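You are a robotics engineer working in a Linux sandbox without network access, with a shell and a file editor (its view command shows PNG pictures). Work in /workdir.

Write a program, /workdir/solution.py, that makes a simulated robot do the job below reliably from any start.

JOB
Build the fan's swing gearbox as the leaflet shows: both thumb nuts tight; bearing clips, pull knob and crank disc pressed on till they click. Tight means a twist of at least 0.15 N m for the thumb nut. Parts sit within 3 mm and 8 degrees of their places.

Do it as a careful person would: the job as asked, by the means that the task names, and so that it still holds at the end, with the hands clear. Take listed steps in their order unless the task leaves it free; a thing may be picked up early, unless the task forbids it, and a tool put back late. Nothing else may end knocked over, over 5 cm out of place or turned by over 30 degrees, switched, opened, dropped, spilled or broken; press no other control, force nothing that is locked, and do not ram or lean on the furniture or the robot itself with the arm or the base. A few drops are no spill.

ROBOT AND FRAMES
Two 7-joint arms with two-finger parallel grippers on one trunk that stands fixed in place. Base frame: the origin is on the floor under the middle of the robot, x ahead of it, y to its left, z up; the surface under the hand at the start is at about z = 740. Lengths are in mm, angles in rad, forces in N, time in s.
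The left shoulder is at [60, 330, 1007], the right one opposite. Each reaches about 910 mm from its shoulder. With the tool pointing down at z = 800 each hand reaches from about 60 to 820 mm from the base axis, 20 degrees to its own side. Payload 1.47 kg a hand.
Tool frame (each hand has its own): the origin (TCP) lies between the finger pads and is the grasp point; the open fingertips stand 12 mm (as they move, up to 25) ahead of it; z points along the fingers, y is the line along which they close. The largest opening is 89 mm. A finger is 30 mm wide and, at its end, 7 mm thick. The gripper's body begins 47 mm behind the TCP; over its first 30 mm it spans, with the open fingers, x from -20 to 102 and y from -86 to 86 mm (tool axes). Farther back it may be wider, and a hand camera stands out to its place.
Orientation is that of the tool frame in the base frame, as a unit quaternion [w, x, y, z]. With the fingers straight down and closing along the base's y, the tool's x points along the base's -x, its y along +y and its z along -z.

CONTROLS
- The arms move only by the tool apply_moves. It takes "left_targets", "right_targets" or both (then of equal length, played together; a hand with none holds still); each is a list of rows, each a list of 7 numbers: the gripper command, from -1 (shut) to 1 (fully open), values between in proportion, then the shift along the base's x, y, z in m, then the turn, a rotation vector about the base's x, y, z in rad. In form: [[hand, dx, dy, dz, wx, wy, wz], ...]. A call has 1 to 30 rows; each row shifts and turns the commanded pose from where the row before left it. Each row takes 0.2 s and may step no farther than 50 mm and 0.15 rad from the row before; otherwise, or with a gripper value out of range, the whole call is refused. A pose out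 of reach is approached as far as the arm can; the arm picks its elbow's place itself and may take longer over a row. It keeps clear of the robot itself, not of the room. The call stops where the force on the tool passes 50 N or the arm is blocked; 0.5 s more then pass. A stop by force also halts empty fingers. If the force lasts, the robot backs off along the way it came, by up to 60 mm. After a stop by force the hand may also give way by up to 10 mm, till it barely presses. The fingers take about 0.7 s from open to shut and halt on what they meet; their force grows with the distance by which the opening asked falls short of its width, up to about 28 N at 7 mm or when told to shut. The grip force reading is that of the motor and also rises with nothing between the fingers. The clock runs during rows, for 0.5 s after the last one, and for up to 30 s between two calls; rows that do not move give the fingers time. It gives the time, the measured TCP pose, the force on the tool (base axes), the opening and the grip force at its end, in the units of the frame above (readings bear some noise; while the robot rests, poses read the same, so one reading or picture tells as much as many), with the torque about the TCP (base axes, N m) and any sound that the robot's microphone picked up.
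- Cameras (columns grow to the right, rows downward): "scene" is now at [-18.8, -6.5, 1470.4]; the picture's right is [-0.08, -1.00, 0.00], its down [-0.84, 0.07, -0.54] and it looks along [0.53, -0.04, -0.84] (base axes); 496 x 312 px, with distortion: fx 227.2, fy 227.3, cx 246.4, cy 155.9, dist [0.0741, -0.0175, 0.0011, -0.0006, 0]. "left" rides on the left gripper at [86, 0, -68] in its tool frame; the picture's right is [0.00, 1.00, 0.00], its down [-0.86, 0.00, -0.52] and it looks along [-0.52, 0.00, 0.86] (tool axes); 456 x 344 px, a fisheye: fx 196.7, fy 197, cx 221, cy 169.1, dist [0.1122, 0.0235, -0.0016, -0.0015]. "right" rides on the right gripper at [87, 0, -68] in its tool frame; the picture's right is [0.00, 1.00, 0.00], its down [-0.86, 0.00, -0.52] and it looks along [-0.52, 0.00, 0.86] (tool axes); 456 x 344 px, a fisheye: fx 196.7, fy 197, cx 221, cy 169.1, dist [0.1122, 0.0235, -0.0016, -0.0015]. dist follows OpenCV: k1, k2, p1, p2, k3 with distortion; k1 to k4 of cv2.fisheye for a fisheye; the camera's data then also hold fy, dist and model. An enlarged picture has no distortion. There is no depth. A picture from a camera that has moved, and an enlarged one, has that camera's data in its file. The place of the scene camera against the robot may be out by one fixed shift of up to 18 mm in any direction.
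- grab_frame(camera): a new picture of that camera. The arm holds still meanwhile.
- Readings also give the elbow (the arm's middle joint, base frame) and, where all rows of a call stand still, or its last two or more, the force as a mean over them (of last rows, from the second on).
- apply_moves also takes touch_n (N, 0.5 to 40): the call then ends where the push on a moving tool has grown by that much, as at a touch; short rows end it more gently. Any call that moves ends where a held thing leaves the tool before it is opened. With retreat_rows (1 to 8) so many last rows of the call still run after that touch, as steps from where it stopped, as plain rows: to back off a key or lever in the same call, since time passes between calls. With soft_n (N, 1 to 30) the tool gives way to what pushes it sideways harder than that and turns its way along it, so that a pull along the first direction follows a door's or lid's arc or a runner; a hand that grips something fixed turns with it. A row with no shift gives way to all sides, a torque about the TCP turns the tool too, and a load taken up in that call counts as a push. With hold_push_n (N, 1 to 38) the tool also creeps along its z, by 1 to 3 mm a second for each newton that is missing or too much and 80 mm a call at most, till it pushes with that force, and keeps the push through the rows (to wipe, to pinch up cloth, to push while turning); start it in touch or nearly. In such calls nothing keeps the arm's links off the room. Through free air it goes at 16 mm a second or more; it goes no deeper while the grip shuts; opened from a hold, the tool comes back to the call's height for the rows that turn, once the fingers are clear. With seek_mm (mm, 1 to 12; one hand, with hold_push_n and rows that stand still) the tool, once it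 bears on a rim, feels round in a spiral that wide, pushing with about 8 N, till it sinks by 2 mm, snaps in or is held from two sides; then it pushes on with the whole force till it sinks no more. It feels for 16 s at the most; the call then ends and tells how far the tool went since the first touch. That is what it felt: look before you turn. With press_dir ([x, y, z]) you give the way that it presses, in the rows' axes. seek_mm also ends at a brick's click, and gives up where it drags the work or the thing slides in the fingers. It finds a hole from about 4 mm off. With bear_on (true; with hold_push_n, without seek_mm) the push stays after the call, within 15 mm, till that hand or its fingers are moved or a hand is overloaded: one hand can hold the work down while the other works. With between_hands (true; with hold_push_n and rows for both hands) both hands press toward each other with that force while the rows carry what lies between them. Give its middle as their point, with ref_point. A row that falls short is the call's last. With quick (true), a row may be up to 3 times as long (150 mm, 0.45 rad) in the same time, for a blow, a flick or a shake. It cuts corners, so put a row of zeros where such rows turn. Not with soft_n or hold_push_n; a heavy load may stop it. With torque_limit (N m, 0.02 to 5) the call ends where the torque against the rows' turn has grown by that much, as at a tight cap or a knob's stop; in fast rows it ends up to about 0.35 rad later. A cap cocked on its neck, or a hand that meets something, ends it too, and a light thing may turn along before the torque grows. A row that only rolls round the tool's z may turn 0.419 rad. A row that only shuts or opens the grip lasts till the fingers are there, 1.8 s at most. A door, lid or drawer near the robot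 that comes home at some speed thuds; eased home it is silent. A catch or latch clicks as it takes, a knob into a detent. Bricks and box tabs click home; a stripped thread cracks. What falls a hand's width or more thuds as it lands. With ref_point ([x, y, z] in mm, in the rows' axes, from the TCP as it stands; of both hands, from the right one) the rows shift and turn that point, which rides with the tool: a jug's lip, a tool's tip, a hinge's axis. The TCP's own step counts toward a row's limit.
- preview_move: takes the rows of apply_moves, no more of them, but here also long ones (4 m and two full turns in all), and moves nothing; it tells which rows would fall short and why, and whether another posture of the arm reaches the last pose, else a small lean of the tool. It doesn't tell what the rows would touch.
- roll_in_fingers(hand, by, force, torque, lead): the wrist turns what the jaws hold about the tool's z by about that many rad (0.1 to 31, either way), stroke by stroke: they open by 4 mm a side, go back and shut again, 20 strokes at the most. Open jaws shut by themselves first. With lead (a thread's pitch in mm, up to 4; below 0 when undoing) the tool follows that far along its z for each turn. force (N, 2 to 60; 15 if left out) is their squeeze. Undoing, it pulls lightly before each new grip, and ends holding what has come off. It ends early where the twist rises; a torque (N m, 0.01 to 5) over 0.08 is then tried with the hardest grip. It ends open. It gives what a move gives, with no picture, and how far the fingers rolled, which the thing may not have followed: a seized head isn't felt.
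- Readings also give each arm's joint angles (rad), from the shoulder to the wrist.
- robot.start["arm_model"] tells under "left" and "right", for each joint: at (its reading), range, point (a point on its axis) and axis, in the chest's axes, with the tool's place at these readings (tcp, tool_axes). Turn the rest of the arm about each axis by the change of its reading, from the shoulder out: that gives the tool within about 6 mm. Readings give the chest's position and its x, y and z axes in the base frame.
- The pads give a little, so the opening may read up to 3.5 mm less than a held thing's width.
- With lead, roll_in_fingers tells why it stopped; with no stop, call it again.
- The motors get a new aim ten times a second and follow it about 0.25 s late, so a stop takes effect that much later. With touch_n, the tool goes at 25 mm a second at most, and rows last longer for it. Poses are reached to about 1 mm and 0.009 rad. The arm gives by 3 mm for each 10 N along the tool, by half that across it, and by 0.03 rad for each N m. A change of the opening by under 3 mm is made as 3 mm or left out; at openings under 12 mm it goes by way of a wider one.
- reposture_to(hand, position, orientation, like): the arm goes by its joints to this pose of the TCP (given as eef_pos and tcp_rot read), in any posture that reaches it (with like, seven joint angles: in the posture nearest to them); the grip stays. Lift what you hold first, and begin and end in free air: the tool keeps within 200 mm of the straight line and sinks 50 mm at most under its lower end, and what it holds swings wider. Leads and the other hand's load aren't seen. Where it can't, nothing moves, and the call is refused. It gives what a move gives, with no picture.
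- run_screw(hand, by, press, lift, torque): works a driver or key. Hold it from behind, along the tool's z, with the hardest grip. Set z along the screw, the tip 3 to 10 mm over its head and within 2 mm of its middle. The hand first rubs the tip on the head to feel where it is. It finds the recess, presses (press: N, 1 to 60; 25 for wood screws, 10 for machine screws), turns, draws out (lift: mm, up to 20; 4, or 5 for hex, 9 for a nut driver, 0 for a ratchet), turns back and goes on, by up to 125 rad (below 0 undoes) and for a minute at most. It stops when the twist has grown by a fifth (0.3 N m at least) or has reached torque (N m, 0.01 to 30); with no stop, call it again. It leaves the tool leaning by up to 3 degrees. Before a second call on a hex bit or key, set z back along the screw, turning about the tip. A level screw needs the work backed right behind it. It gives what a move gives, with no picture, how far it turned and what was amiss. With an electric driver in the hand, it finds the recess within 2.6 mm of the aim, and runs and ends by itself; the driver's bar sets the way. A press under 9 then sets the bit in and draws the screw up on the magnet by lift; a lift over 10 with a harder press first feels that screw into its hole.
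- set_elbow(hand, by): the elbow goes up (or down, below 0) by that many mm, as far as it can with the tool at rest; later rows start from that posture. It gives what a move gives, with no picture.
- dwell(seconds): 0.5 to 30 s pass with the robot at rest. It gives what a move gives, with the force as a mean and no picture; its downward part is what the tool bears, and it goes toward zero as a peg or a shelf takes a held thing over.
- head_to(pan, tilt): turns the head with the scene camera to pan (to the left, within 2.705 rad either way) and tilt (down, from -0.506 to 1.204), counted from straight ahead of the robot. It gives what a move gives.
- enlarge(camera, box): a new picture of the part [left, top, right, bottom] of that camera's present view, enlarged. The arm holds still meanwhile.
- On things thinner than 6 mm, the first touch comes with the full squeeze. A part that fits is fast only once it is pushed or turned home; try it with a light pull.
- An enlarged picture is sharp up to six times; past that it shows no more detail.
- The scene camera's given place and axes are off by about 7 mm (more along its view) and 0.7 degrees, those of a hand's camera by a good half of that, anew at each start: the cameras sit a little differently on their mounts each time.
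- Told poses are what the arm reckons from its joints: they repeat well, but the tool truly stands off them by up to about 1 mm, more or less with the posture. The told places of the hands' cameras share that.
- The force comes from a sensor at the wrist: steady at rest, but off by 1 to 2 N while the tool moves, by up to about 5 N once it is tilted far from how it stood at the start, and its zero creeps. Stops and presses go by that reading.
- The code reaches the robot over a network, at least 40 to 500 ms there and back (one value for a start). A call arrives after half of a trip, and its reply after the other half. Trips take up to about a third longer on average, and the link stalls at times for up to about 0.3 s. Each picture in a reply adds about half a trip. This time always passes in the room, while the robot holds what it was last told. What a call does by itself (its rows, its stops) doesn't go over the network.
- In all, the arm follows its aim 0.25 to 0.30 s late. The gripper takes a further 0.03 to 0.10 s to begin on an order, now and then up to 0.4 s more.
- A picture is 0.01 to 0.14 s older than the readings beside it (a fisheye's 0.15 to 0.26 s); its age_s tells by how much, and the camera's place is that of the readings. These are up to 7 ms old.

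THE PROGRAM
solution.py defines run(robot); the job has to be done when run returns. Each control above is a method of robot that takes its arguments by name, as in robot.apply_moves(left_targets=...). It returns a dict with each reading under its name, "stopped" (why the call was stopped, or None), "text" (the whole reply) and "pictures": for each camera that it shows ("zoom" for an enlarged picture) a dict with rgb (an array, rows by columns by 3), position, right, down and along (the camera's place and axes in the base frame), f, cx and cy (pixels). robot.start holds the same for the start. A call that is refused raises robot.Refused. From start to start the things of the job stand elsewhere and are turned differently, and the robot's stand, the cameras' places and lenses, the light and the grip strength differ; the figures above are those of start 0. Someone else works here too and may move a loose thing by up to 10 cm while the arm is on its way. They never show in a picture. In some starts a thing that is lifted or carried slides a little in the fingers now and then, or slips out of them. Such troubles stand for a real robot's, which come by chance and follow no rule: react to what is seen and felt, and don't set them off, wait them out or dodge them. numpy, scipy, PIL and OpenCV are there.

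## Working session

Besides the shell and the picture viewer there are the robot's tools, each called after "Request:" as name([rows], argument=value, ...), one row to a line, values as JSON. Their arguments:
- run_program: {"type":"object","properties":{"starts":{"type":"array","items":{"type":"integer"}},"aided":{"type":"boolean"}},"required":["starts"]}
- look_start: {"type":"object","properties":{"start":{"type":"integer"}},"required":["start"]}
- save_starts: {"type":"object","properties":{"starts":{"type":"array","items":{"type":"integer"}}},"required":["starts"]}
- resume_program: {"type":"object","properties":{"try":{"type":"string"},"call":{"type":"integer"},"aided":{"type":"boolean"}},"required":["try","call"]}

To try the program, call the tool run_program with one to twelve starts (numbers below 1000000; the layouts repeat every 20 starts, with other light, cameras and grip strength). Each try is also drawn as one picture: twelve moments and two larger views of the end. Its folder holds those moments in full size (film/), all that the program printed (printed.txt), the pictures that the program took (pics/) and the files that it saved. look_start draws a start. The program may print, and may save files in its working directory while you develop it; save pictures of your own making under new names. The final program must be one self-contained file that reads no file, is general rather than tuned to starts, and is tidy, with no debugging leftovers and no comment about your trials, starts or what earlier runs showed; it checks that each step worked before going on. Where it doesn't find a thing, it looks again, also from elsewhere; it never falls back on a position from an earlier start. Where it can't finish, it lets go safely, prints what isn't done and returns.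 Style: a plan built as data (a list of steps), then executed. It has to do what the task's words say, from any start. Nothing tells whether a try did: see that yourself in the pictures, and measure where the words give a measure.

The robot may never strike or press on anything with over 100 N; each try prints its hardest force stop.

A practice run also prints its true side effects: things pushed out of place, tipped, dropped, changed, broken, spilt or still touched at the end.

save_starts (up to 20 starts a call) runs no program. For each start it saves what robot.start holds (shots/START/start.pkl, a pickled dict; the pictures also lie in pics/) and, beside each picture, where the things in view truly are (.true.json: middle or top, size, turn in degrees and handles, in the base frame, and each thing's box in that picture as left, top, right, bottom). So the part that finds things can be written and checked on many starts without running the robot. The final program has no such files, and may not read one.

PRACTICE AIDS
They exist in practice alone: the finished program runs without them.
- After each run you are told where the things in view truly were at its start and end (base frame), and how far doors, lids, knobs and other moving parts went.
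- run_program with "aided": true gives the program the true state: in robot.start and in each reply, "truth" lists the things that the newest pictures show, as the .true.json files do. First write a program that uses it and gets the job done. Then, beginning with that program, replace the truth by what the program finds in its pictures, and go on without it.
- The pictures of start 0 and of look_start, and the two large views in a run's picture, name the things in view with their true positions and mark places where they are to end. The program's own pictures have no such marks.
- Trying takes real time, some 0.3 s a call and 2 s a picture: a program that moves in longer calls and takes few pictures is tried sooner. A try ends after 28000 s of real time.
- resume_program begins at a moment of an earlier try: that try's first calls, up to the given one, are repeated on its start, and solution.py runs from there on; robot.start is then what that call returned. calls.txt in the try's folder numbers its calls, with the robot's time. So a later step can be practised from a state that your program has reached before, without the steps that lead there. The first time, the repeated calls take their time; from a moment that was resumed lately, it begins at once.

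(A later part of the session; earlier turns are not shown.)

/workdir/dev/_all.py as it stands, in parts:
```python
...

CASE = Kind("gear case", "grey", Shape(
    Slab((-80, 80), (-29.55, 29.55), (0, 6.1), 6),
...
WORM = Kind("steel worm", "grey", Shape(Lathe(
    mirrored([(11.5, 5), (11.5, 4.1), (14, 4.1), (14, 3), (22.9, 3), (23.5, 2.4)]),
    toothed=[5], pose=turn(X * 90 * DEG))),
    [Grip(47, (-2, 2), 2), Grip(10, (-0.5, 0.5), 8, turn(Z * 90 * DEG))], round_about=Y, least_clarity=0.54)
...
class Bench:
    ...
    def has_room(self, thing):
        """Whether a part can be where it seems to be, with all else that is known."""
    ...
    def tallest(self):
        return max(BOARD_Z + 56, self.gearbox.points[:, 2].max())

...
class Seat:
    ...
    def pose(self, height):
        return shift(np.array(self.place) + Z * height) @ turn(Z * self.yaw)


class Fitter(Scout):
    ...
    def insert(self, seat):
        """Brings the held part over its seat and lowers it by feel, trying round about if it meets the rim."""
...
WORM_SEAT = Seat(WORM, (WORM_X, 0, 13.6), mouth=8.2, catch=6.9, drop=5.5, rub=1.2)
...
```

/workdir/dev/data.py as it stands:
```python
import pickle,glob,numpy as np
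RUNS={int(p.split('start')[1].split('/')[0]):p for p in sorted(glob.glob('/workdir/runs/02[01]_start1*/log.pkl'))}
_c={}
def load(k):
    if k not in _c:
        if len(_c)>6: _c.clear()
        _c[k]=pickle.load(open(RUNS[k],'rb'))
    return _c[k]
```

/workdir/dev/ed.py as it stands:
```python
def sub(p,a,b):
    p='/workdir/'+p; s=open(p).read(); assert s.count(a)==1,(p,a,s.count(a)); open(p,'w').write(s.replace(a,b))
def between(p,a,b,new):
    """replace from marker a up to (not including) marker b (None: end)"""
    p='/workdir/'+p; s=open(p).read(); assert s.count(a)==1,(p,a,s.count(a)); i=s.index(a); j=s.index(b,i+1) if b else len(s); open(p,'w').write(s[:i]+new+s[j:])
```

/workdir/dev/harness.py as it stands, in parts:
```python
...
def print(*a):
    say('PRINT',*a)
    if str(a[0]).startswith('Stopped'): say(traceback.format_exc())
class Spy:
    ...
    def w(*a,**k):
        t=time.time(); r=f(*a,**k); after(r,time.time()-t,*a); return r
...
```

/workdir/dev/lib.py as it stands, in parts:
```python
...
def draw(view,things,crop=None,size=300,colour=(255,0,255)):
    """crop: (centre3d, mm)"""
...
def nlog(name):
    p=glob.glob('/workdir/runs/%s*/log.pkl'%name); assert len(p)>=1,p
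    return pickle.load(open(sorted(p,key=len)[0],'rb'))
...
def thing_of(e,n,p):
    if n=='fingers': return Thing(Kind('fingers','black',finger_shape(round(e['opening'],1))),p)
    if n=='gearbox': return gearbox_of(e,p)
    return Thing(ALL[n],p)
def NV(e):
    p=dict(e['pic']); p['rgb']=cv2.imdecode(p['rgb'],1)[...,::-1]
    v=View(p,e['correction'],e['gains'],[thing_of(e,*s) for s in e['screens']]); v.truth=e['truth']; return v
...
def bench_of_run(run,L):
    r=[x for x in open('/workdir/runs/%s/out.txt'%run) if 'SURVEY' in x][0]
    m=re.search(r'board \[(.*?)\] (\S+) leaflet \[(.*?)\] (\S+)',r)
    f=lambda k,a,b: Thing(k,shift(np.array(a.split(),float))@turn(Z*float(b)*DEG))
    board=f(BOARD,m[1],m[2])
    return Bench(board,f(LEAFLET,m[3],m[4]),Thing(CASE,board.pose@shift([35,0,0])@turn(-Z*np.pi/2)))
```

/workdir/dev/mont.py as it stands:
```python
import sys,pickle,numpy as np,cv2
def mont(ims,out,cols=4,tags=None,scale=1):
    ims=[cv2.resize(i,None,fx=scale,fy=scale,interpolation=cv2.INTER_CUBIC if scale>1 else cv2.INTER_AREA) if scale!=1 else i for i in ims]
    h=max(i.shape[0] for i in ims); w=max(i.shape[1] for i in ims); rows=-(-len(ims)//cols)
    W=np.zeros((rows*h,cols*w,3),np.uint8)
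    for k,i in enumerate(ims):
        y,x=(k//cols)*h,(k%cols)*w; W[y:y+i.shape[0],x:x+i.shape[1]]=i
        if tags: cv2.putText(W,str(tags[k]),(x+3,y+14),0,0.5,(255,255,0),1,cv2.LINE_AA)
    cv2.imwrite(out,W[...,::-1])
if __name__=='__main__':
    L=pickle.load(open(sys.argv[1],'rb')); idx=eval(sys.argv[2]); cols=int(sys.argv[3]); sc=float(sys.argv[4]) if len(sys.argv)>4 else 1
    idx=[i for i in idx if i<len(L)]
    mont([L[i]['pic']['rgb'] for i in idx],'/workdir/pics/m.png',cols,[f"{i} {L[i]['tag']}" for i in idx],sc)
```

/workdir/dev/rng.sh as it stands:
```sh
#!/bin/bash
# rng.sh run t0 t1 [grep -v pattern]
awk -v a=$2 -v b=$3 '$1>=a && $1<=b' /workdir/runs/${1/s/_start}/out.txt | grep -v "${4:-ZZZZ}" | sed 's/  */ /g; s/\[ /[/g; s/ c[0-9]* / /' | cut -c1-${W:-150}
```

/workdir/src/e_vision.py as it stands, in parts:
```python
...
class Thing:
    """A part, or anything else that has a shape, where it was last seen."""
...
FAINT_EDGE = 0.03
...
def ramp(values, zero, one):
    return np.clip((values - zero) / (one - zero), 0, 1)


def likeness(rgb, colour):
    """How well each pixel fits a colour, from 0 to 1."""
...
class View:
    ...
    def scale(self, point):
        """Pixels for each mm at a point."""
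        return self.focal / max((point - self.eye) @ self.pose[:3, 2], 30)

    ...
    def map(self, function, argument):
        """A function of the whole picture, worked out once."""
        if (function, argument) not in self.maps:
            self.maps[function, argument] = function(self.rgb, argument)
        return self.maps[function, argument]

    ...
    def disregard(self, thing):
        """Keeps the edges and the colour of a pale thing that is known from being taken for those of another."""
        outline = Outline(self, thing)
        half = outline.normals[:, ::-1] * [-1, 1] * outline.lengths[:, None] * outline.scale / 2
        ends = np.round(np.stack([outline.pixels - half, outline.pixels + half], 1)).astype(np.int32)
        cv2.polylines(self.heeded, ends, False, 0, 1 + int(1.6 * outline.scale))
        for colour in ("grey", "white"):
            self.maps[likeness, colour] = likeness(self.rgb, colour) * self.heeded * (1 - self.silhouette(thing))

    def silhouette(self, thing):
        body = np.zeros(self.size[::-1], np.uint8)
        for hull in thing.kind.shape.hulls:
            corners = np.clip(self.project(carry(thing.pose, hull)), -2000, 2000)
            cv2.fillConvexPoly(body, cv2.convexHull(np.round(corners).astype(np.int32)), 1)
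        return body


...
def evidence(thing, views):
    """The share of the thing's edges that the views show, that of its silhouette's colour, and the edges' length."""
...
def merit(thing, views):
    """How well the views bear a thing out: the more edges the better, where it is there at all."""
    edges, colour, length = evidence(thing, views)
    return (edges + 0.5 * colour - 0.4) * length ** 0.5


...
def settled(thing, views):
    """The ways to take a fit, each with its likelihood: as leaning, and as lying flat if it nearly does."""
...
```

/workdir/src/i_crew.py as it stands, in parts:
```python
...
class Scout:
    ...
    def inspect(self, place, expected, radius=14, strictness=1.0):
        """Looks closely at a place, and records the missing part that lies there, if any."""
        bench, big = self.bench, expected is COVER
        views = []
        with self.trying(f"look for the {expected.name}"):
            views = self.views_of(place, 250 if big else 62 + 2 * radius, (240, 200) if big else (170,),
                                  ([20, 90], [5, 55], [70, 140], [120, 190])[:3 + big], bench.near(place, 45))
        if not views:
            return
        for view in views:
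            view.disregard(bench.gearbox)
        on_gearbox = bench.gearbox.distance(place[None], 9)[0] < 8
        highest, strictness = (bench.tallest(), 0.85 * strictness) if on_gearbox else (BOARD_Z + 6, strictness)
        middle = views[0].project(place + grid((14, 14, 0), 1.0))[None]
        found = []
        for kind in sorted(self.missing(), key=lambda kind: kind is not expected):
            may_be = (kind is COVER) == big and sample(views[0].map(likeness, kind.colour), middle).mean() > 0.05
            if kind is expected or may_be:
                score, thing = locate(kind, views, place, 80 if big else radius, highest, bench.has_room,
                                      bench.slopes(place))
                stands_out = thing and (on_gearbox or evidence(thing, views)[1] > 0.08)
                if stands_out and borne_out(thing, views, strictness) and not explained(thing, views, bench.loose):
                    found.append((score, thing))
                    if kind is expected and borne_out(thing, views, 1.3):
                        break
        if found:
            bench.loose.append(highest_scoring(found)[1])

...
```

View /workdir/pics/m.png

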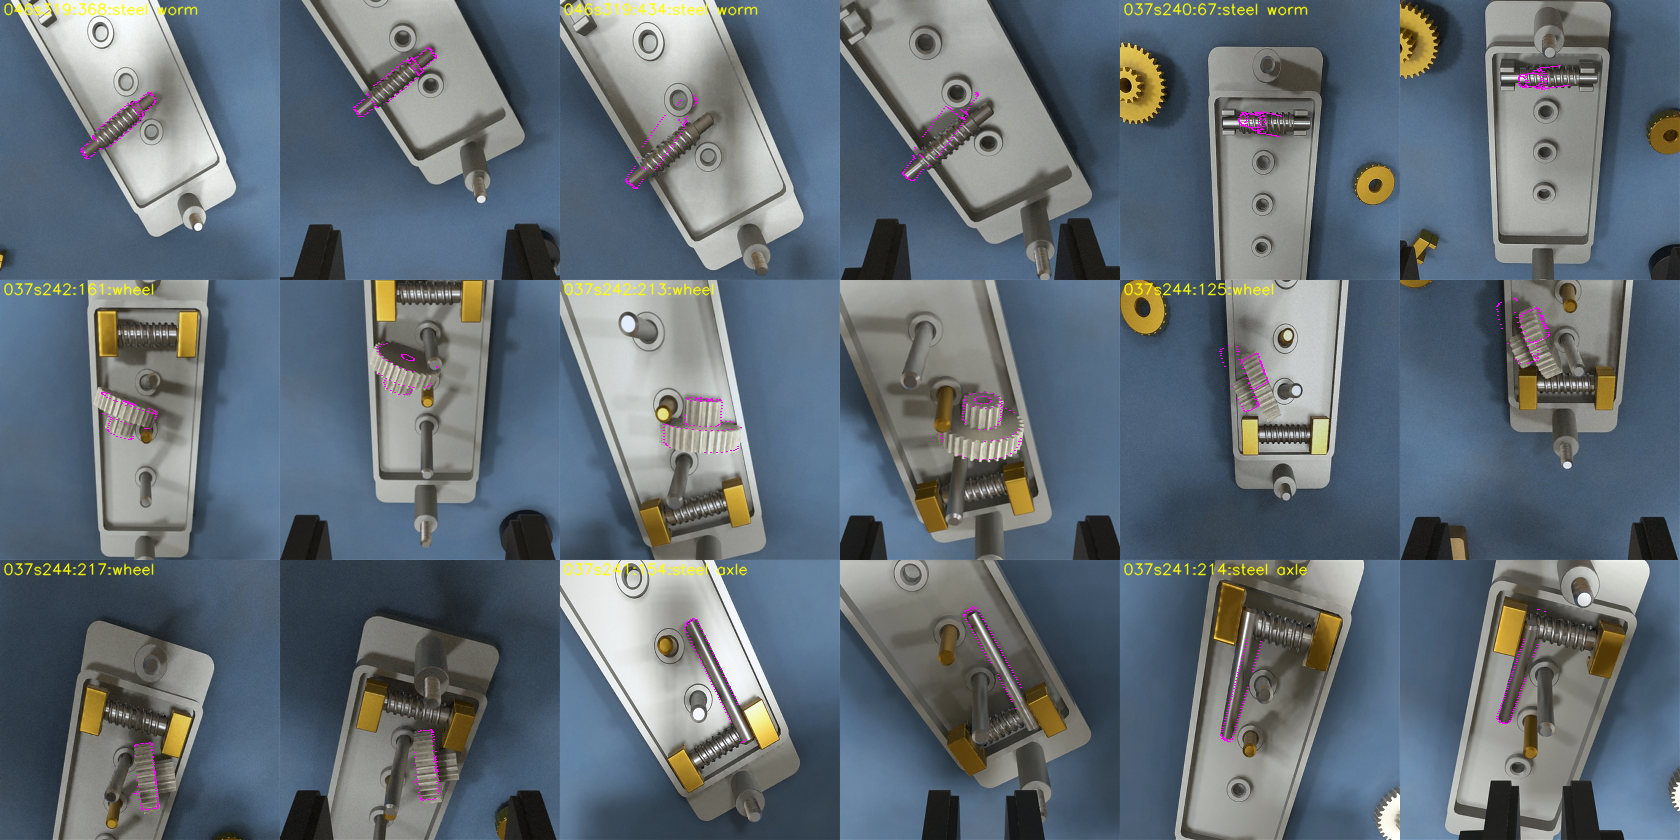

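```bash
cd /workdir/dev && cat > t_busy.py <<'E'
from lib import *
ims=[]
for spec in ["046s319:432","046s319:434","037s240:67","037s242:161","037s244:125","037s241:214","040s303:334","040s303:1053"]:
    run,i=spec.split(':'); run=run.replace('s','_start'); i=int(i); L=nlog(run); e=L[i]; v=NV(e)
    g=thing_of(e,*[s for s in e['screens'] if s[0] in('gearbox','gear case')][0])
    v.disregard(g); sc=v.scale(g.middle)
    en=v.map(edge_tensor,1)[...,2]
    s=en/(en+(1.5*FAINT_EDGE)**2)
    busy=cv2.GaussianBlur(s*v.heeded,(0,0),0.8*sc)/(cv2.GaussianBlur(v.heeded,(0,0),0.8*sc)+0.15)
    b=ramp(busy,0.2,0.45)
    ims.append(draw(v,[],None,330)); w=NV(e); w.rgb=np.dstack([b*255*v.silhouette(g)]*3); ims.append(draw(w,[],None,330))
mont(ims,'/workdir/pics/m.png',4)
E
python3 t_busy.py
```

```text
(no output)
```

View /workdir/pics/m.png

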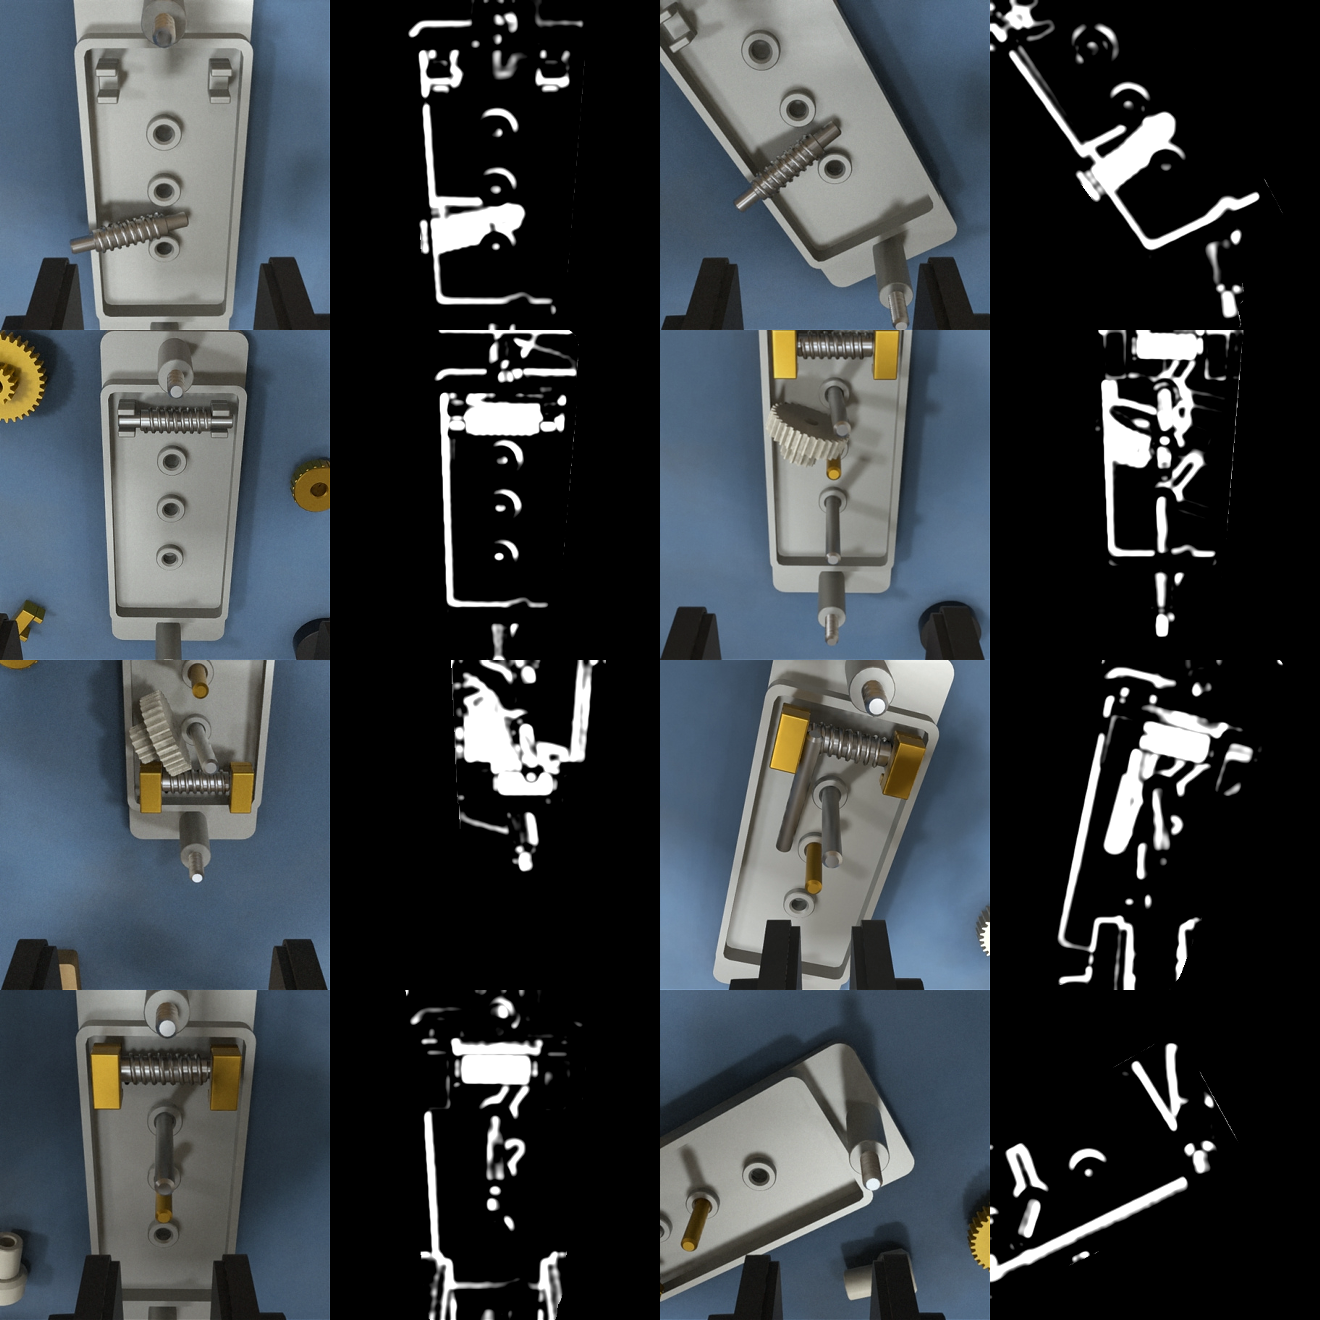

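```bash
cd /workdir && python3 - <<'E'
exec(open('/workdir/dev/ed.py').read())
sub('src/e_vision.py','''        """Keeps the edges and the colour of a pale thing that is known from being taken for those of another."""''',
'''        """Keeps a known pale thing from being taken for another; on it, only patches of strange detail count as pale."""''')
sub('src/e_vision.py','''        for colour in ("grey", "white"):
            self.maps[likeness, colour] = likeness(self.rgb, colour) * self.heeded * (1 - self.silhouette(thing))
''','''        energy = self.map(edge_tensor, 1)[..., 2]
        detail, weight = [cv2.GaussianBlur(layer * self.heeded, (0, 0), 0.8 * outline.scale)
                          for layer in (energy / (energy + (1.5 * FAINT_EDGE) ** 2), 1)]
        disc = cv2.getStructuringElement(cv2.MORPH_ELLIPSE, (int(2.5 * outline.scale) * 2 + 1,) * 2)
        patches = cv2.morphologyEx(ramp(detail / (weight + 0.15), 0.3, 0.55), cv2.MORPH_OPEN, disc)
        for colour in ("grey", "white"):
            self.maps[likeness, colour] = np.where(self.silhouette(thing), patches,
                                                   likeness(self.rgb, colour) * self.heeded)
''')
E
cd dev;  python3 t_insp.py "046s319:368:steel worm" "046s319:432:steel worm" "046s319:434:steel worm" "046s319:436:steel worm" "037s240:67:steel worm" 037s242:161:wheel 037s242:213:wheel 037s242:253:wheel  037s244:125:wheel 037s244:217:wheel 037s243:203:wheel "037s241:154:steel axle" "037s241:214:steel axle" "040s304:317:steel axle" "040s304:369:steel axle"; cp ../pics/m.png ../pics/m1.png; python3 t_insp.py $(for i in 1047 1049 1053 1197 186 188 190 192 332 334 749 753; do echo 040s303:$i:long; done) 037s241:212:long 037s241:216:long 040s304:224:long 037s242:255:wheel 040s303:334:wheel 040s303:188:wheel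 040s303:190:knob 036s227:219:knob 036s227:255:knob 036s227:257:knob
```

```text
046s319:368:steel worm -> 7.0 [624.0, -14.0, 763.0] 17 err [-0.5  0.7 -1. ] lean 13 [  0.59   0.58 293.  ] OK 5s
046s319:432:steel worm -> 2.9 [624.0, -14.0, 763.0] 17 err [ 5.2  0.9 -3.2] lean 50 [  0.39   0.46 228.35] OK 3s
046s319:434:steel worm -> 6.6 [624.0, -14.0, 763.0] 17 err [-0.3  0.7 -0.3] lean 15 [  0.56   0.59 290.61] OK 6s
046s319:436:steel worm None
037s240:67:steel worm -> 2.7 [488.0, -4.0, 762.0] 60 err [-4.  -0.  -2.8] lean 50 [  0.4    0.38 262.04] OK 3s
037s242:161:wheel -> 5.0 [526.0, -40.0, 769.0] 90 err [ 0.9 -0.5  0.8] lean 90 [  0.6    0.26 292.65] OK 6s
037s242:213:wheel -> 6.0 [526.0, -40.0, 769.0] 90 err [-0.3 -0.4  0.9] lean 90 [  0.58   0.39 330.73] OK 3s
037s242:253:wheel -> 1.3 [526.0, -40.0, 769.0] 90 err [-3.1 -1.6  9.7] lean 90 [  0.41   0.15 324.02] no 6s
037s244:125:wheel -> 7.7 [555.0, 24.0, 769.0] 90 err [ 0.6 -1.1  4.8] lean 90 [  0.63   0.54 316.44] OK 3s
037s244:217:wheel -> 6.7 [555.0, 24.0, 769.0] 90 err [-1.3  4.4  3.3] lean 90 [  0.66   0.45 251.79] OK 6s
037s243:203:wheel -> 4.7 [599.0, 29.0, 771.0] 85 err [ 0.8 -0.5  2.7] lean 90 [  0.61   0.24 268.79] ok.85 6s
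037s241:154:steel axle -> 6.8 [536.0, 75.0, 777.0] 0 err [-11.1  -1.  -17.6] lean 77 [  0.79   0.35 196.07] OK 12s
037s241:214:steel axle -> 4.9 [536.0, 75.0, 777.0] 0 err [-12.    0.3  -7.1] lean 76 [  0.61   0.39 204.22] OK 12s
040s304:317:steel axle -> 6.9 [531.0, 16.0, 760.0] 97 err [ 0.3 -0.7 -1.6] lean 83 [  0.81   0.46 164.81] OK 10s
040s304:369:steel axle -> 6.9 [531.0, 16.0, 760.0] 97 err [ 4.4  6.8 -0.8] lean 90 [  0.85   0.55 118.73] OK 12s
040s303:1047:long None
040s303:1049:long -> 0.0 [588.0, 25.0, 777.0] 0 err [  3.1  15.6 -10.3] lean 14 [ 0.37  0.06 92.9 ] no 10s
040s303:1053:long -> 1.2 [588.0, 25.0, 777.0] 0 err [-23.4 -69.9 -15.3] lean 63 [ 0.54  0.03 82.82] no 10s
040s303:1197:long None
040s303:186:long None
040s303:188:long None
040s303:190:long -> 2.1 [588.0, 25.0, 777.0] 0 err [-24.3 -41.2 -20.4] lean 90 [  0.58   0.01 168.42] no 3s
040s303:192:long -> 0.2 [588.0, 25.0, 777.0] 0 err [-24.6 -76.9 -19.9] lean 74 [  0.34   0.16 116.35] no 10s
040s303:332:long -> 0.9 [588.0, 25.0, 777.0] 0 err [ 1.7 24.4 -5.7] lean 90 [ 0.53  0.02 54.87] no 9s
040s303:334:long -> 0.0 [588.0, 25.0, 777.0] 0 err [-20.8 -14.7  31. ] lean 80 [  0.4    0.   186.58] no 9s
040s303:749:long None
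040s303:753:long None
037s241:212:long -> 4.5 [536.0, 75.0, 777.0] 0 err [-11.6   0.6 -12.9] lean 81 [  0.68   0.25 171.68] OK 12s
037s241:216:long -> 2.8 [536.0, 75.0, 777.0] 0 err [-11.9 -20.3 -17.8] lean 67 [  0.48   0.33 189.21] OK 2s
040s304:224:long -> 2.3 [537.0, -26.0, 777.0] 0 err [ 31.6  -2.5 -28. ] lean 88 [  0.64   0.   130.16] no 2s
037s242:255:wheel -> 6.1 [526.0, -40.0, 769.0] 90 err [ 0.6 -0.5 -0.3] lean 90 [  0.61   0.46 261.01] OK 7s
040s303:334:wheel -> 2.2 [715.0, 29.0, 756.0] 0 err [-157.   -19.9   23.7] lean 83 [  0.54   0.   350.1 ] no 5s
040s303:188:wheel -> 0.1 [715.0, 29.0, 756.0] 0 err [-117.4   17.2   23.6] lean 80 [  0.36   0.1  152.62] no 5s
040s303:190:knob None
036s227:219:knob None
036s227:255:knob None
036s227:257:knob None
```

View /workdir/pics/m1.png

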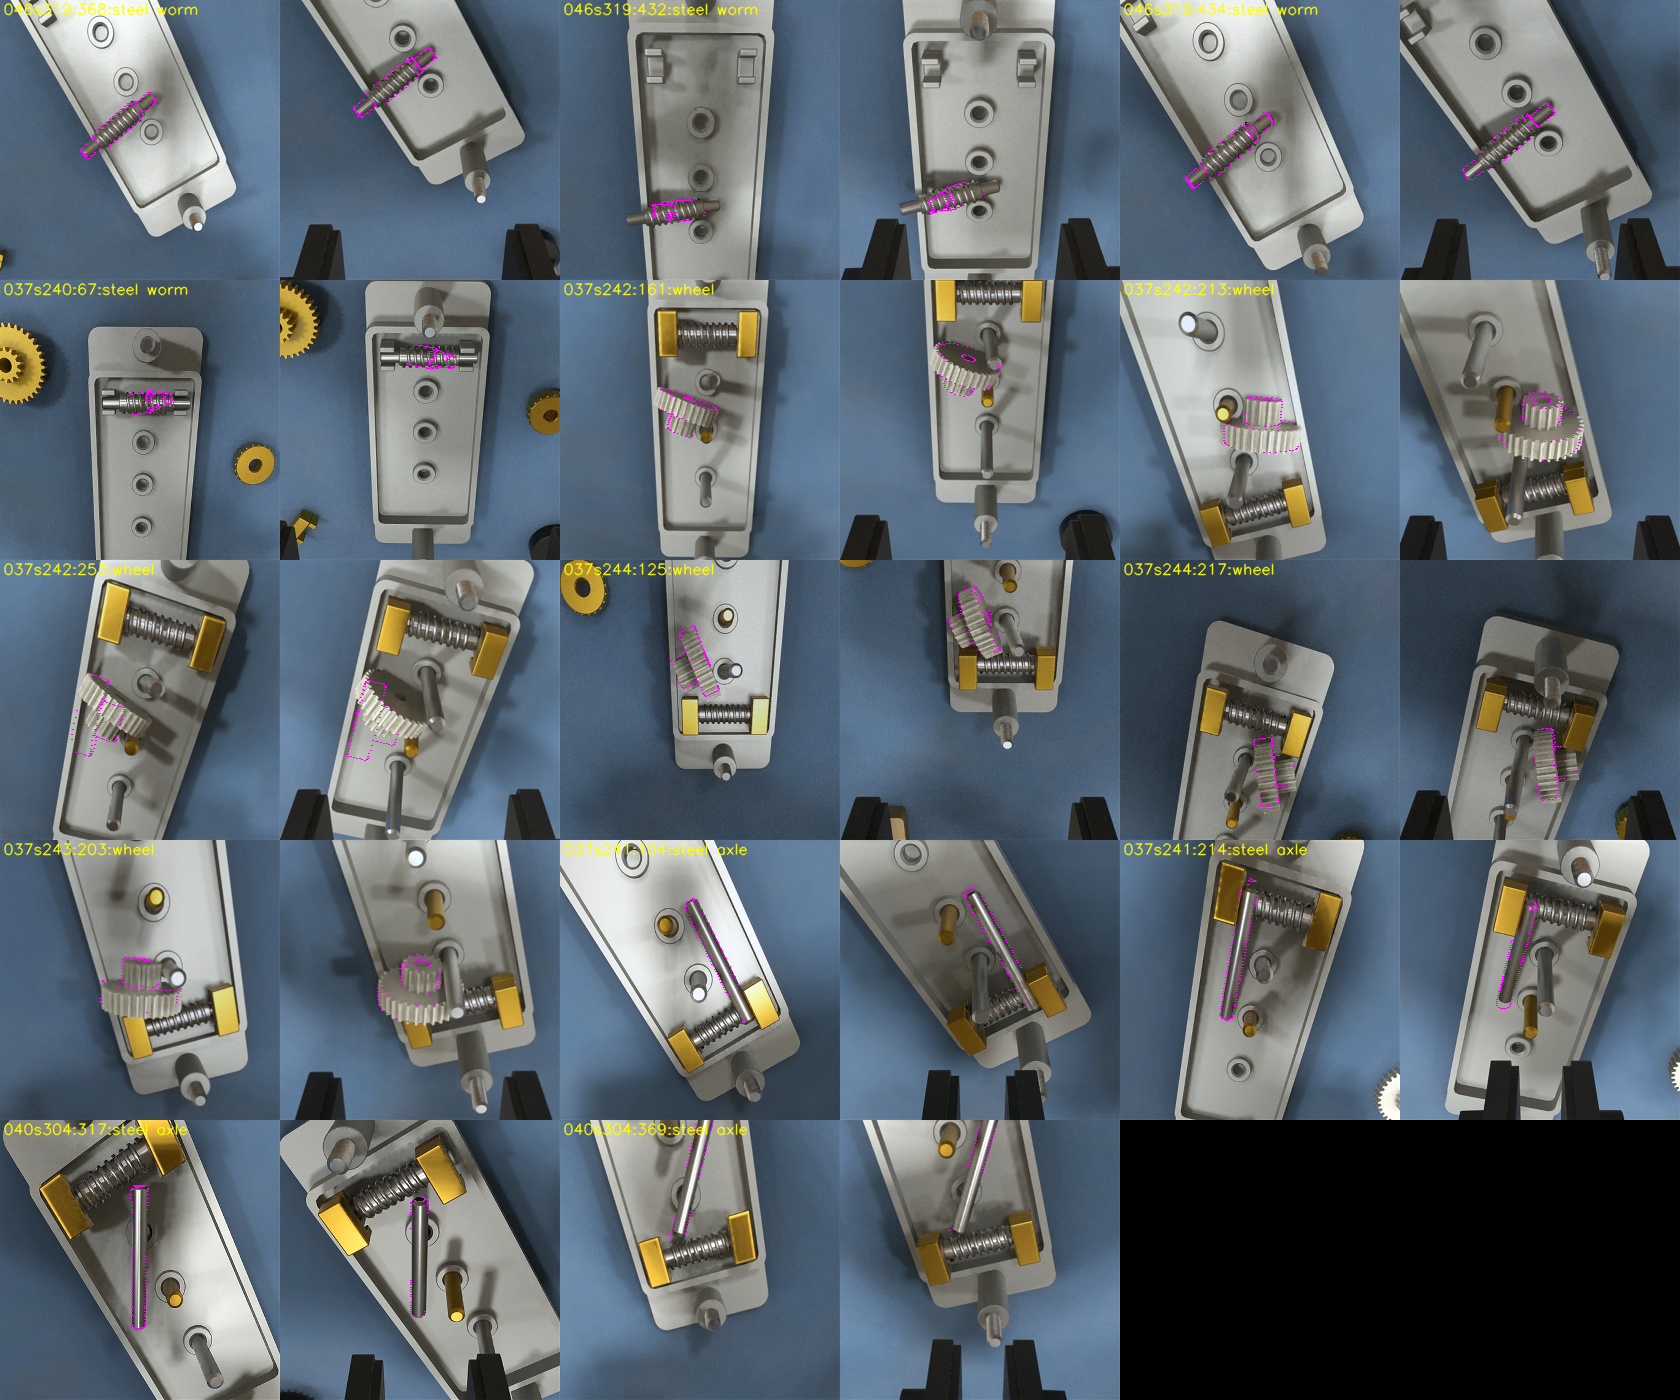

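```bash
cd /workdir && python3 - <<'E'
exec(open('/workdir/dev/ed.py').read())
sub('src/i_crew.py','(bench.tallest(), 0.85 * strictness)','(bench.tallest(), 0.9 * strictness)')
sub('src/i_crew.py','''                stands_out = thing and (on_gearbox or evidence(thing, views)[1] > 0.08)
''','''                edges, colour, _ = evidence(thing, views) if thing else (0, 0, 0)
                stands_out = edges > 0.52 if on_gearbox else colour > 0.08
''')
sub('src/e_vision.py','''"""Keeps a known pale thing from being taken for another; on it, only patches of strange detail count as pale."""''','''"""Keeps a known pale thing from being taken for another; on it, patches of strange detail count as pale."""''')
E
cd dev; cat > /tmp/t.py <<'E'
import sys; sys.path.insert(0,'/workdir/dev')
from lib import *
run='037_start240';L=nlog(run);B=bench_of_run(run,L);e=L[67];views=[NV(L[66]),NV(e)]
B.gearbox=thing_of(e,*[s for s in e['screens'] if s[0] in('gearbox','gear case')][0])
for v in views: v.disregard(B.gearbox)
t=Thing(WORM,B.gearbox.pose@WORM_SEAT.pose(0)); print(evidence(t,views),merit(t,views),B.has_room(t))
for o,f in settled(t,views): print(o,evidence(f,views),merit(f,views),B.has_room(f),f.middle-t.middle)
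E
python3 /tmp/t.py; cd ..; for s in 315 317; do t=$(grep "cover does not go" runs/046_start$s/out.txt | head -1 | awk '{print $1}'); W=170 dev/rng.sh 046s$s $((t-290)) $((t+130)) 'set_elbow\|then' | grep -v "feel .*touch" | head -50; echo; done
```

```text
(np.float64(0.338122983619507), np.float64(0.3837687642922856), np.float64(279.78438043455674)) 2.174601540358611 True
0.92 (np.float64(0.4445727706618935), np.float64(0.36383768038632025), np.float64(268.56744838836556)) 3.7117507682717394 True [ 1.06 -0.59 -0.91]
1425 v175 track glance gearbox at [488.1 1. 775.9] lean 0 yaw -90.2 err ? ev [0.71 0.97 2581.95] moved [0.12 0.09 -0.03]
1429 v176 load [0. -0. 0.] pitch -0.0 [0.74 0.59 83.89] err [0.5 -0.4 -0.7]
1433 v176 feel free part [-24.8 0.7 66.1] low 61.5 miss [0.6 -0.6 0.5] F [-0.3 0. 0.1]
1433 v177 track glance gearbox at [487.8 0.7 775.8] lean 0 yaw -90.3 err ? ev [0.59 0.58 2358.69] moved [-0.25 -0.23 -0.1 ]
1433 v178 load [-0. -0. -0.] pitch -0.1 [0.74 0.56 83.88] err [-0.1 -0.2 0. ]
1440 v178 feel TOUCH part [-25.1 0.4 31.4] low 26.8 miss [0.2 -0.3 2.6] F [-0.4 0.2 0.3]
1451 v180 track measure gearbox at [488.2 0.8 775.4] lean 0 yaw -90.3 err ? ev [0.62 0.9 4322.29] moved [0.12 -0.22 -0.45]
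1451 v180 track measure gearbox at [488.2 0.7 775.5] lean 0 yaw -90.3 err ? ev [0.63 0.91 4347.33] moved [0.12 -0.24 -0.4 ]
1451 v180 MEASURE clutch sleeve True miss [0.5 0.8 -0.2] ang 1.2 ev [0.79 0.76 197.13] err [0.1 -0.2 -0.4]
1451 v180 STEP put on the cover real 2336 cpu 235
1451 v180 grasp gear cover 0.50 right w59 o73 pitch -0 tip [0. 0. 11.3] tool [487.9 -322.2 780.3] yaw 57 tilt 0 0.8s
1468 v181 track glance gear cover at [487.9 -322.5 761.3] lean 0 yaw 57.4 err [-0.1 0.5 0.3] ev [0.97 0.89 544.2 ] moved [-0. -0.34 0. ]
1473 v181 feel free tips [323.1 1.1 30.8] miss [-0.2 0.1 -0.2] F [0. 0. 0.]
1473 v182 track glance gear cover at [488.4 -322.6 761.3] lean 0 yaw 57.4 err [0.4 0.4 0.3] ev [0.94 0.85 703.19] moved [0.45 -0.09 0. ]
1476 v182 feel free tips [323.1 1.5 14.7] miss [-0.3 0.2 -0. ] F [-0.2 -0.2 -0.1]
1477 v182 opening 58.9 asked 52 N 27.2
1481 v183 load [0.3 0.1 0.3] pitch -0.1 [0.85 0.74 654.71] err [-0.3 0.2 0.4]
1481 v183 goal [488.2 0.5 794.8] yaw -90 tilt 0 lean 0 0.0s
1493 v184 track glance gearbox at [487.8 0.4 775.9] lean 0 yaw -90.3 err ? ev [0.68 0.54 3005.42] moved [-0.38 -0.34 -0.03]
1497 v185 load [-0.1 0.1 -0.1] pitch 0.0 [0.91 0.76 675.39] err [-0.2 -0.2 -0.1]
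1502 v185 feel free part [0.1 -0. 52. ] low 38.4 miss [0.1 -0.1 0.3] F [-0.4 -0.2 -0.9]
1502 v187 load [0.4 -0.2 0.3] pitch -0.1 [0.86 0.72 658.82] err [0.6 0.6 -0.4]
1507 v187 feel TOUCH part [0.1 0.6 46.2] low 32.6 miss [0.7 -0. 21.4] F [-0.3 0. 0.4]
1518 v187 RUBBED part [0.7 0.6 45.8] low 32.1 [-0.5 0.1 3.2]
1519 v187 feel TOUCH part [1.2 0.6 45.9] low 32.2 miss [0. -1.1 22.2] F [-0.5 -0.1 1.3]
1522 v187 feel TOUCH part [-2.7 -0.7 45.9] low 32.1 miss [-0.7 1. 21.1] F [-0.2 -0.1 0.4]
1533 v187 RUBBED part [-1.9 -0.8 45.8] low 32.0 [-0.5 -0.2 2.8]
1534 v187 feel TOUCH part [-1.9 -0.5 45.8] low 32.0 miss [0.2 -0.8 22.4] F [-0.5 -0.3 1.3]
1538 v187 feel TOUCH part [1.3 0. 45.9] low 32.3 miss [0. 0.4 21.1] F [-0.3 0. 0.1]
1548 v187 RUBBED part [2.1 -0.2 45.9] low 32.1 [-0.4 0.1 2.4]
1550 v187 feel TOUCH part [1.9 0.1 46. ] low 32.4 miss [0.1 -0.6 22.7] F [-0.4 0. 1.2]
1553 v187 feel TOUCH part [-0.9 -2.1 46. ] low 32.5 miss [-0.5 0.9 21.2] F [-0.4 0. 0.5]
1564 v187 RUBBED part [0.1 -2.3 46.1] low 32.8 [-0.4 0.1 2.7]
1565 v187 feel TOUCH part [-0.7 -1.9 46.1] low 32.6 miss [0.2 -0.2 22.9] F [-0.5 -0.2 1. ]
1568 v187 feel TOUCH part [0.1 1.5 45.7] low 32.0 miss [-0.1 -0.2 20.9] F [-0.7 -0.1 0.2]
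1579 v187 RUBBED part [1.8 1.8 45.8] low 32.1 [-0.6 -0.1 3. ]
1580 v187 feel TOUCH part [0.5 1.1 45.8] low 32.2 miss [-0.4 -0.4 22.6] F [-0.5 -0.1 1.3]
1583 v187 feel TOUCH part [-1.4 -1.5 45.9] low 32.3 miss [0.2 -0.1 21.1] F [-0.3 -0.1 0.4]
1594 v187 RUBBED part [-1.1 -2. 43.8] low 30.1 [-0.4 -0.3 -1. ]
1596 v187 feel TOUCH part [-1. -1.6 43. ] low 29.3 miss [-0.1 -0.4 17.6] F [-0.4 -0.2 0. ]
1598 v187 feel TOUCH part [-1.3 -1. 42.6] low 28.6 miss [0.7 0.4 17.3] F [-0.6 -0.2 -0.1]
1601 v187 feel TOUCH part [-1.1 -1.4 42.8] low 29.0 miss [-0.4 -0.2 17.6] F [-0.5 -0.4 0.1]
1604 v187 feel TOUCH part [-0.9 -1.9 42.8] low 29.0 miss [-0.4 -0.1 17.8] F [0.2 0. -0.4]
1607 v187 feel TOUCH part [-1. -1.7 42.5] low 28.7 miss [0.2 0.1 18.2] F [-0.5 0. -0.9]
1610 v187 feel TOUCH part [1.5 1.6 46.1] low 32.6 miss [0. 0.1 21.3] F [-0.5 -0.1 0.3]
1621 v187 RUBBED part [2.7 1.7 46.1] low 32.7 [-0.5 0.1 3. ]
1622 v187 feel TOUCH part [2.2 1.6 46.1] low 32.7 miss [0.1 -0.7 22.8] F [-0.4 0. 1. ]
1625 v187 feel TOUCH part [-1.3 0.4 41.8] low 28.4 miss [-1.1 -0.3 17. ] F [-1. -0.2 -0.9]
1629 v187 feel TOUCH part [-1.4 0.6 42.3] low 28.9 miss [0.3 0.1 17.9] F [-0.4 -0.1 -0.8]
1632 v187 feel TOUCH part [-2.6 1.4 43.1] low 29.7 miss [0.9 1.2 19. ] F [-0.7 -0.2 0. ]

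1209 v171 feel TOUCH part [24.8 0.2 32. ] low 27.8 miss [0.3 0.6 4. ] F [-0.1 0.3 0.7]
1217 v173 track measure gearbox at [536.4 -100.8 776.2] lean 0 yaw -90.1 err ? ev [0.6 0.94 3890.11] moved [-0.08 0.14 0.03]
1217 v173 track measure gearbox at [536.4 -100.8 776.3] lean 0 yaw -90.1 err ? ev [0.63 0.93 3924.92] moved [-0.09 0.15 0.08]
1217 v173 MEASURE large red gear True miss [-0.2 0.1 1.9] ang 1.6 ev [0.65 0.86 416.39] err [-0.5 -0.9 1.4]
1217 v173 STEP put on the clutch sleeve real 2183 cpu 249
1217 v173 grasp clutch sleeve 1.82 right w16 o30 pitch 180 tip [-4.5 0. 5.5] tool [507.7 -280.6 776.4] yaw -113 tilt 0 5.5s
1230 v174 track glance clutch sleeve at [510.2 -277. 752.5] lean 0 yaw -113.4 err [0.2 0. 0.5] ev [0.73 0.93 138.41] moved [0.73 -0.48 0. ]
1237 v174 feel free tips [180.4 -27.4 13. ] miss [0. -0.1 -0.4] F [0.2 0.3 0.4]
1237 v175 track glance clutch sleeve at [510.3 -276.1 752.5] lean 0 yaw -113.4 err [0.3 0.9 0.5] ev [0.6 0.88 129.27] moved [0.05 0.93 0. ]
1238 v175 feel free tips [179.5 -27. 4. ] miss [0.4 -0.2 0.2] F [0.5 0.5 0.5]
1240 v175 opening 15.6 asked 9 N 16.6
1243 v176 load [-0.4 -0. -0.4] pitch -0.0 [0.6 0.48 100.94] err [0.1 0.5 0.4]
1243 v176 goal [535.4 -71.4 802.7] yaw 105 tilt 0 lean 0 0.1s
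1251 v177 track glance gearbox at [536.3 -100.7 776.2] lean 0 yaw -90.2 err ? ev [0.68 0.95 2268.62] moved [-0.12 0.13 -0.07]
1254 v178 load [0.2 0.1 0.2] pitch 0.0 [0.55 0.42 103.8 ] err [0. -0.7 0.2]
1256 v178 feel free part [-26.3 -0.2 65.6] low 61.1 miss [-0.2 0.8 0.1] F [0.2 0.4 0. ]
1256 v179 track glance gearbox at [536.6 -100.5 776.2] lean 0 yaw -90.2 err ? ev [0.63 0.94 2074.37] moved [0.28 0.13 0. ]
1256 v180 load [-0.3 -0. -0.3] pitch 0.0 [0.56 0.39 100.95] err [-0.9 -0. -0.2]
1262 v180 feel TOUCH part [-25.4 0.1 31.7] low 27.2 miss [0.1 -0.1 3. ] F [0.2 0.3 0.7]
1270 v182 track measure gearbox at [536.4 -100.8 776. ] lean 0 yaw -90.1 err ? ev [0.63 0.98 2990.89] moved [-0.19 -0.23 -0.15]
1270 v182 track measure gearbox at [536.4 -100.6 776. ] lean 0 yaw -90.1 err ? ev [0.65 0.98 3022.95] moved [-0.19 -0.12 -0.17]
1270 v182 MEASURE clutch sleeve True miss [-0.5 0.1 -0.2] ang 0.2 ev [0.66 0.63 206.34] err [-0.5 0.3 -0.2]
1270 v182 STEP put on the cover real 2250 cpu 258
1270 v182 grasp gear cover 0.54 right w59 o73 pitch -0 tip [0. 0. 11.3] tool [621.8 -297.3 780.3] yaw -18 tilt 0 0.5s
1284 v183 track glance gear cover at [622.2 -297.2 761.4] lean 0 yaw -18.2 err [0.2 0.8 0.4] ev [0.92 0.94 541.59] moved [0.44 0.08 0. ]
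1289 v183 feel free tips [195.9 86.7 31.1] miss [0.7 0.6 -0.1] F [0.7 0.4 0.4]
1289 v184 track glance gear cover at [621.6 -297. 761.4] lean 0 yaw -18.2 err [-0.4 1. 0.4] ev [0.9 0.93 708.44] moved [-0.59 0.24 0. ]
1290 v184 feel free tips [196.6 85.5 14.8] miss [0.1 -0.3 -0. ] F [0.4 0.4 0.3]
1292 v184 opening 59.3 asked 52 N 22.1
1295 v185 load [-0.1 0.2 -0.1] pitch 0.1 [0.81 0.88 686.25] err [-0.2 0.8 0.2]
1295 v185 goal [536.2 -100.7 794.3] yaw -90 tilt -0 lean 0 0.0s
1302 v186 track glance gearbox at [535.8 -101.1 776.2] lean 0 yaw -90.1 err ? ev [0.62 0.55 2973. ] moved [-0.55 -0.42 -0.08]
1307 v187 load [-0.3 -0.1 -0.3] pitch 0.0 [0.81 0.8 686.04] err [-0.1 0.5 0.1]
1312 v187 feel free part [-0.2 -0.1 51.7] low 38.4 miss [-0.1 0.2 0.1] F [0.4 0.4 -0.5]
1312 v189 load [0. 0.1 0. ] pitch 0.1 [0.74 0.75 686.46] err [-0.2 1.1 0.7]
1315 v189 feel TOUCH part [-0.1 0.6 47. ] low 33.6 miss [0.6 0.1 22.2] F [0.5 0.5 0.7]
1326 v189 RUBBED part [0.9 0.1 46.9] low 33.4 [0.6 0.4 3. ]
1327 v189 feel TOUCH part [0.9 0.2 47. ] low 33.6 miss [-0.4 -0.9 23.6] F [0.7 0.4 1.1]
1329 v189 feel TOUCH part [-2.3 -0.1 47.2] low 33.7 miss [-0.1 0.7 22.4] F [0.5 0.2 0.7]
1340 v189 RUBBED part [-1.4 -0.4 47. ] low 33.4 [0.5 0.2 3.2]
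1341 v189 feel TOUCH part [-1.6 0.3 47.1] low 33.2 miss [0.3 -0.8 23.6] F [0.7 0.2 1.4]
1343 v189 feel TOUCH part [1. 0.4 47. ] low 33.3 miss [0.4 0.8 22.2] F [0.5 0.5 0.6]
1353 v189 RUBBED part [2.4 -0.3 47. ] low 33.2 [0.2 0.5 4.3]
1355 v189 feel TOUCH part [2.1 -0.7 47. ] low 33.1 miss [-1.1 -1.1 23.7] F [0.4 0.3 1.7]
1357 v189 feel TOUCH part [-0. -1.4 44.3] low 30.7 miss [0.3 -0. 19.5] F [-0.4 -0.2 2. ]
1368 v189 RUBBED part [2.2 -1.5 44.2] low 30.6 [-0.5 -0.7 3.5]
1369 v189 feel TOUCH part [1.7 -1.1 44.2] low 30.6 miss [0.3 -1.7 20.8] F [0.4 -0.1 0.7]
1371 v189 feel TOUCH part [-1.4 1.5 47.2] low 33.6 miss [-0. 1.4 22.4] F [0.4 0.3 0.3]
1381 v189 RUBBED part [-0.8 1.2 47.3] low 33.8 [0.5 0.3 2.8]
1382 v189 feel TOUCH part [-1.3 1. 47.3] low 33.7 miss [-0.5 -0.1 24.1] F [0.3 0.5 1. ]
```

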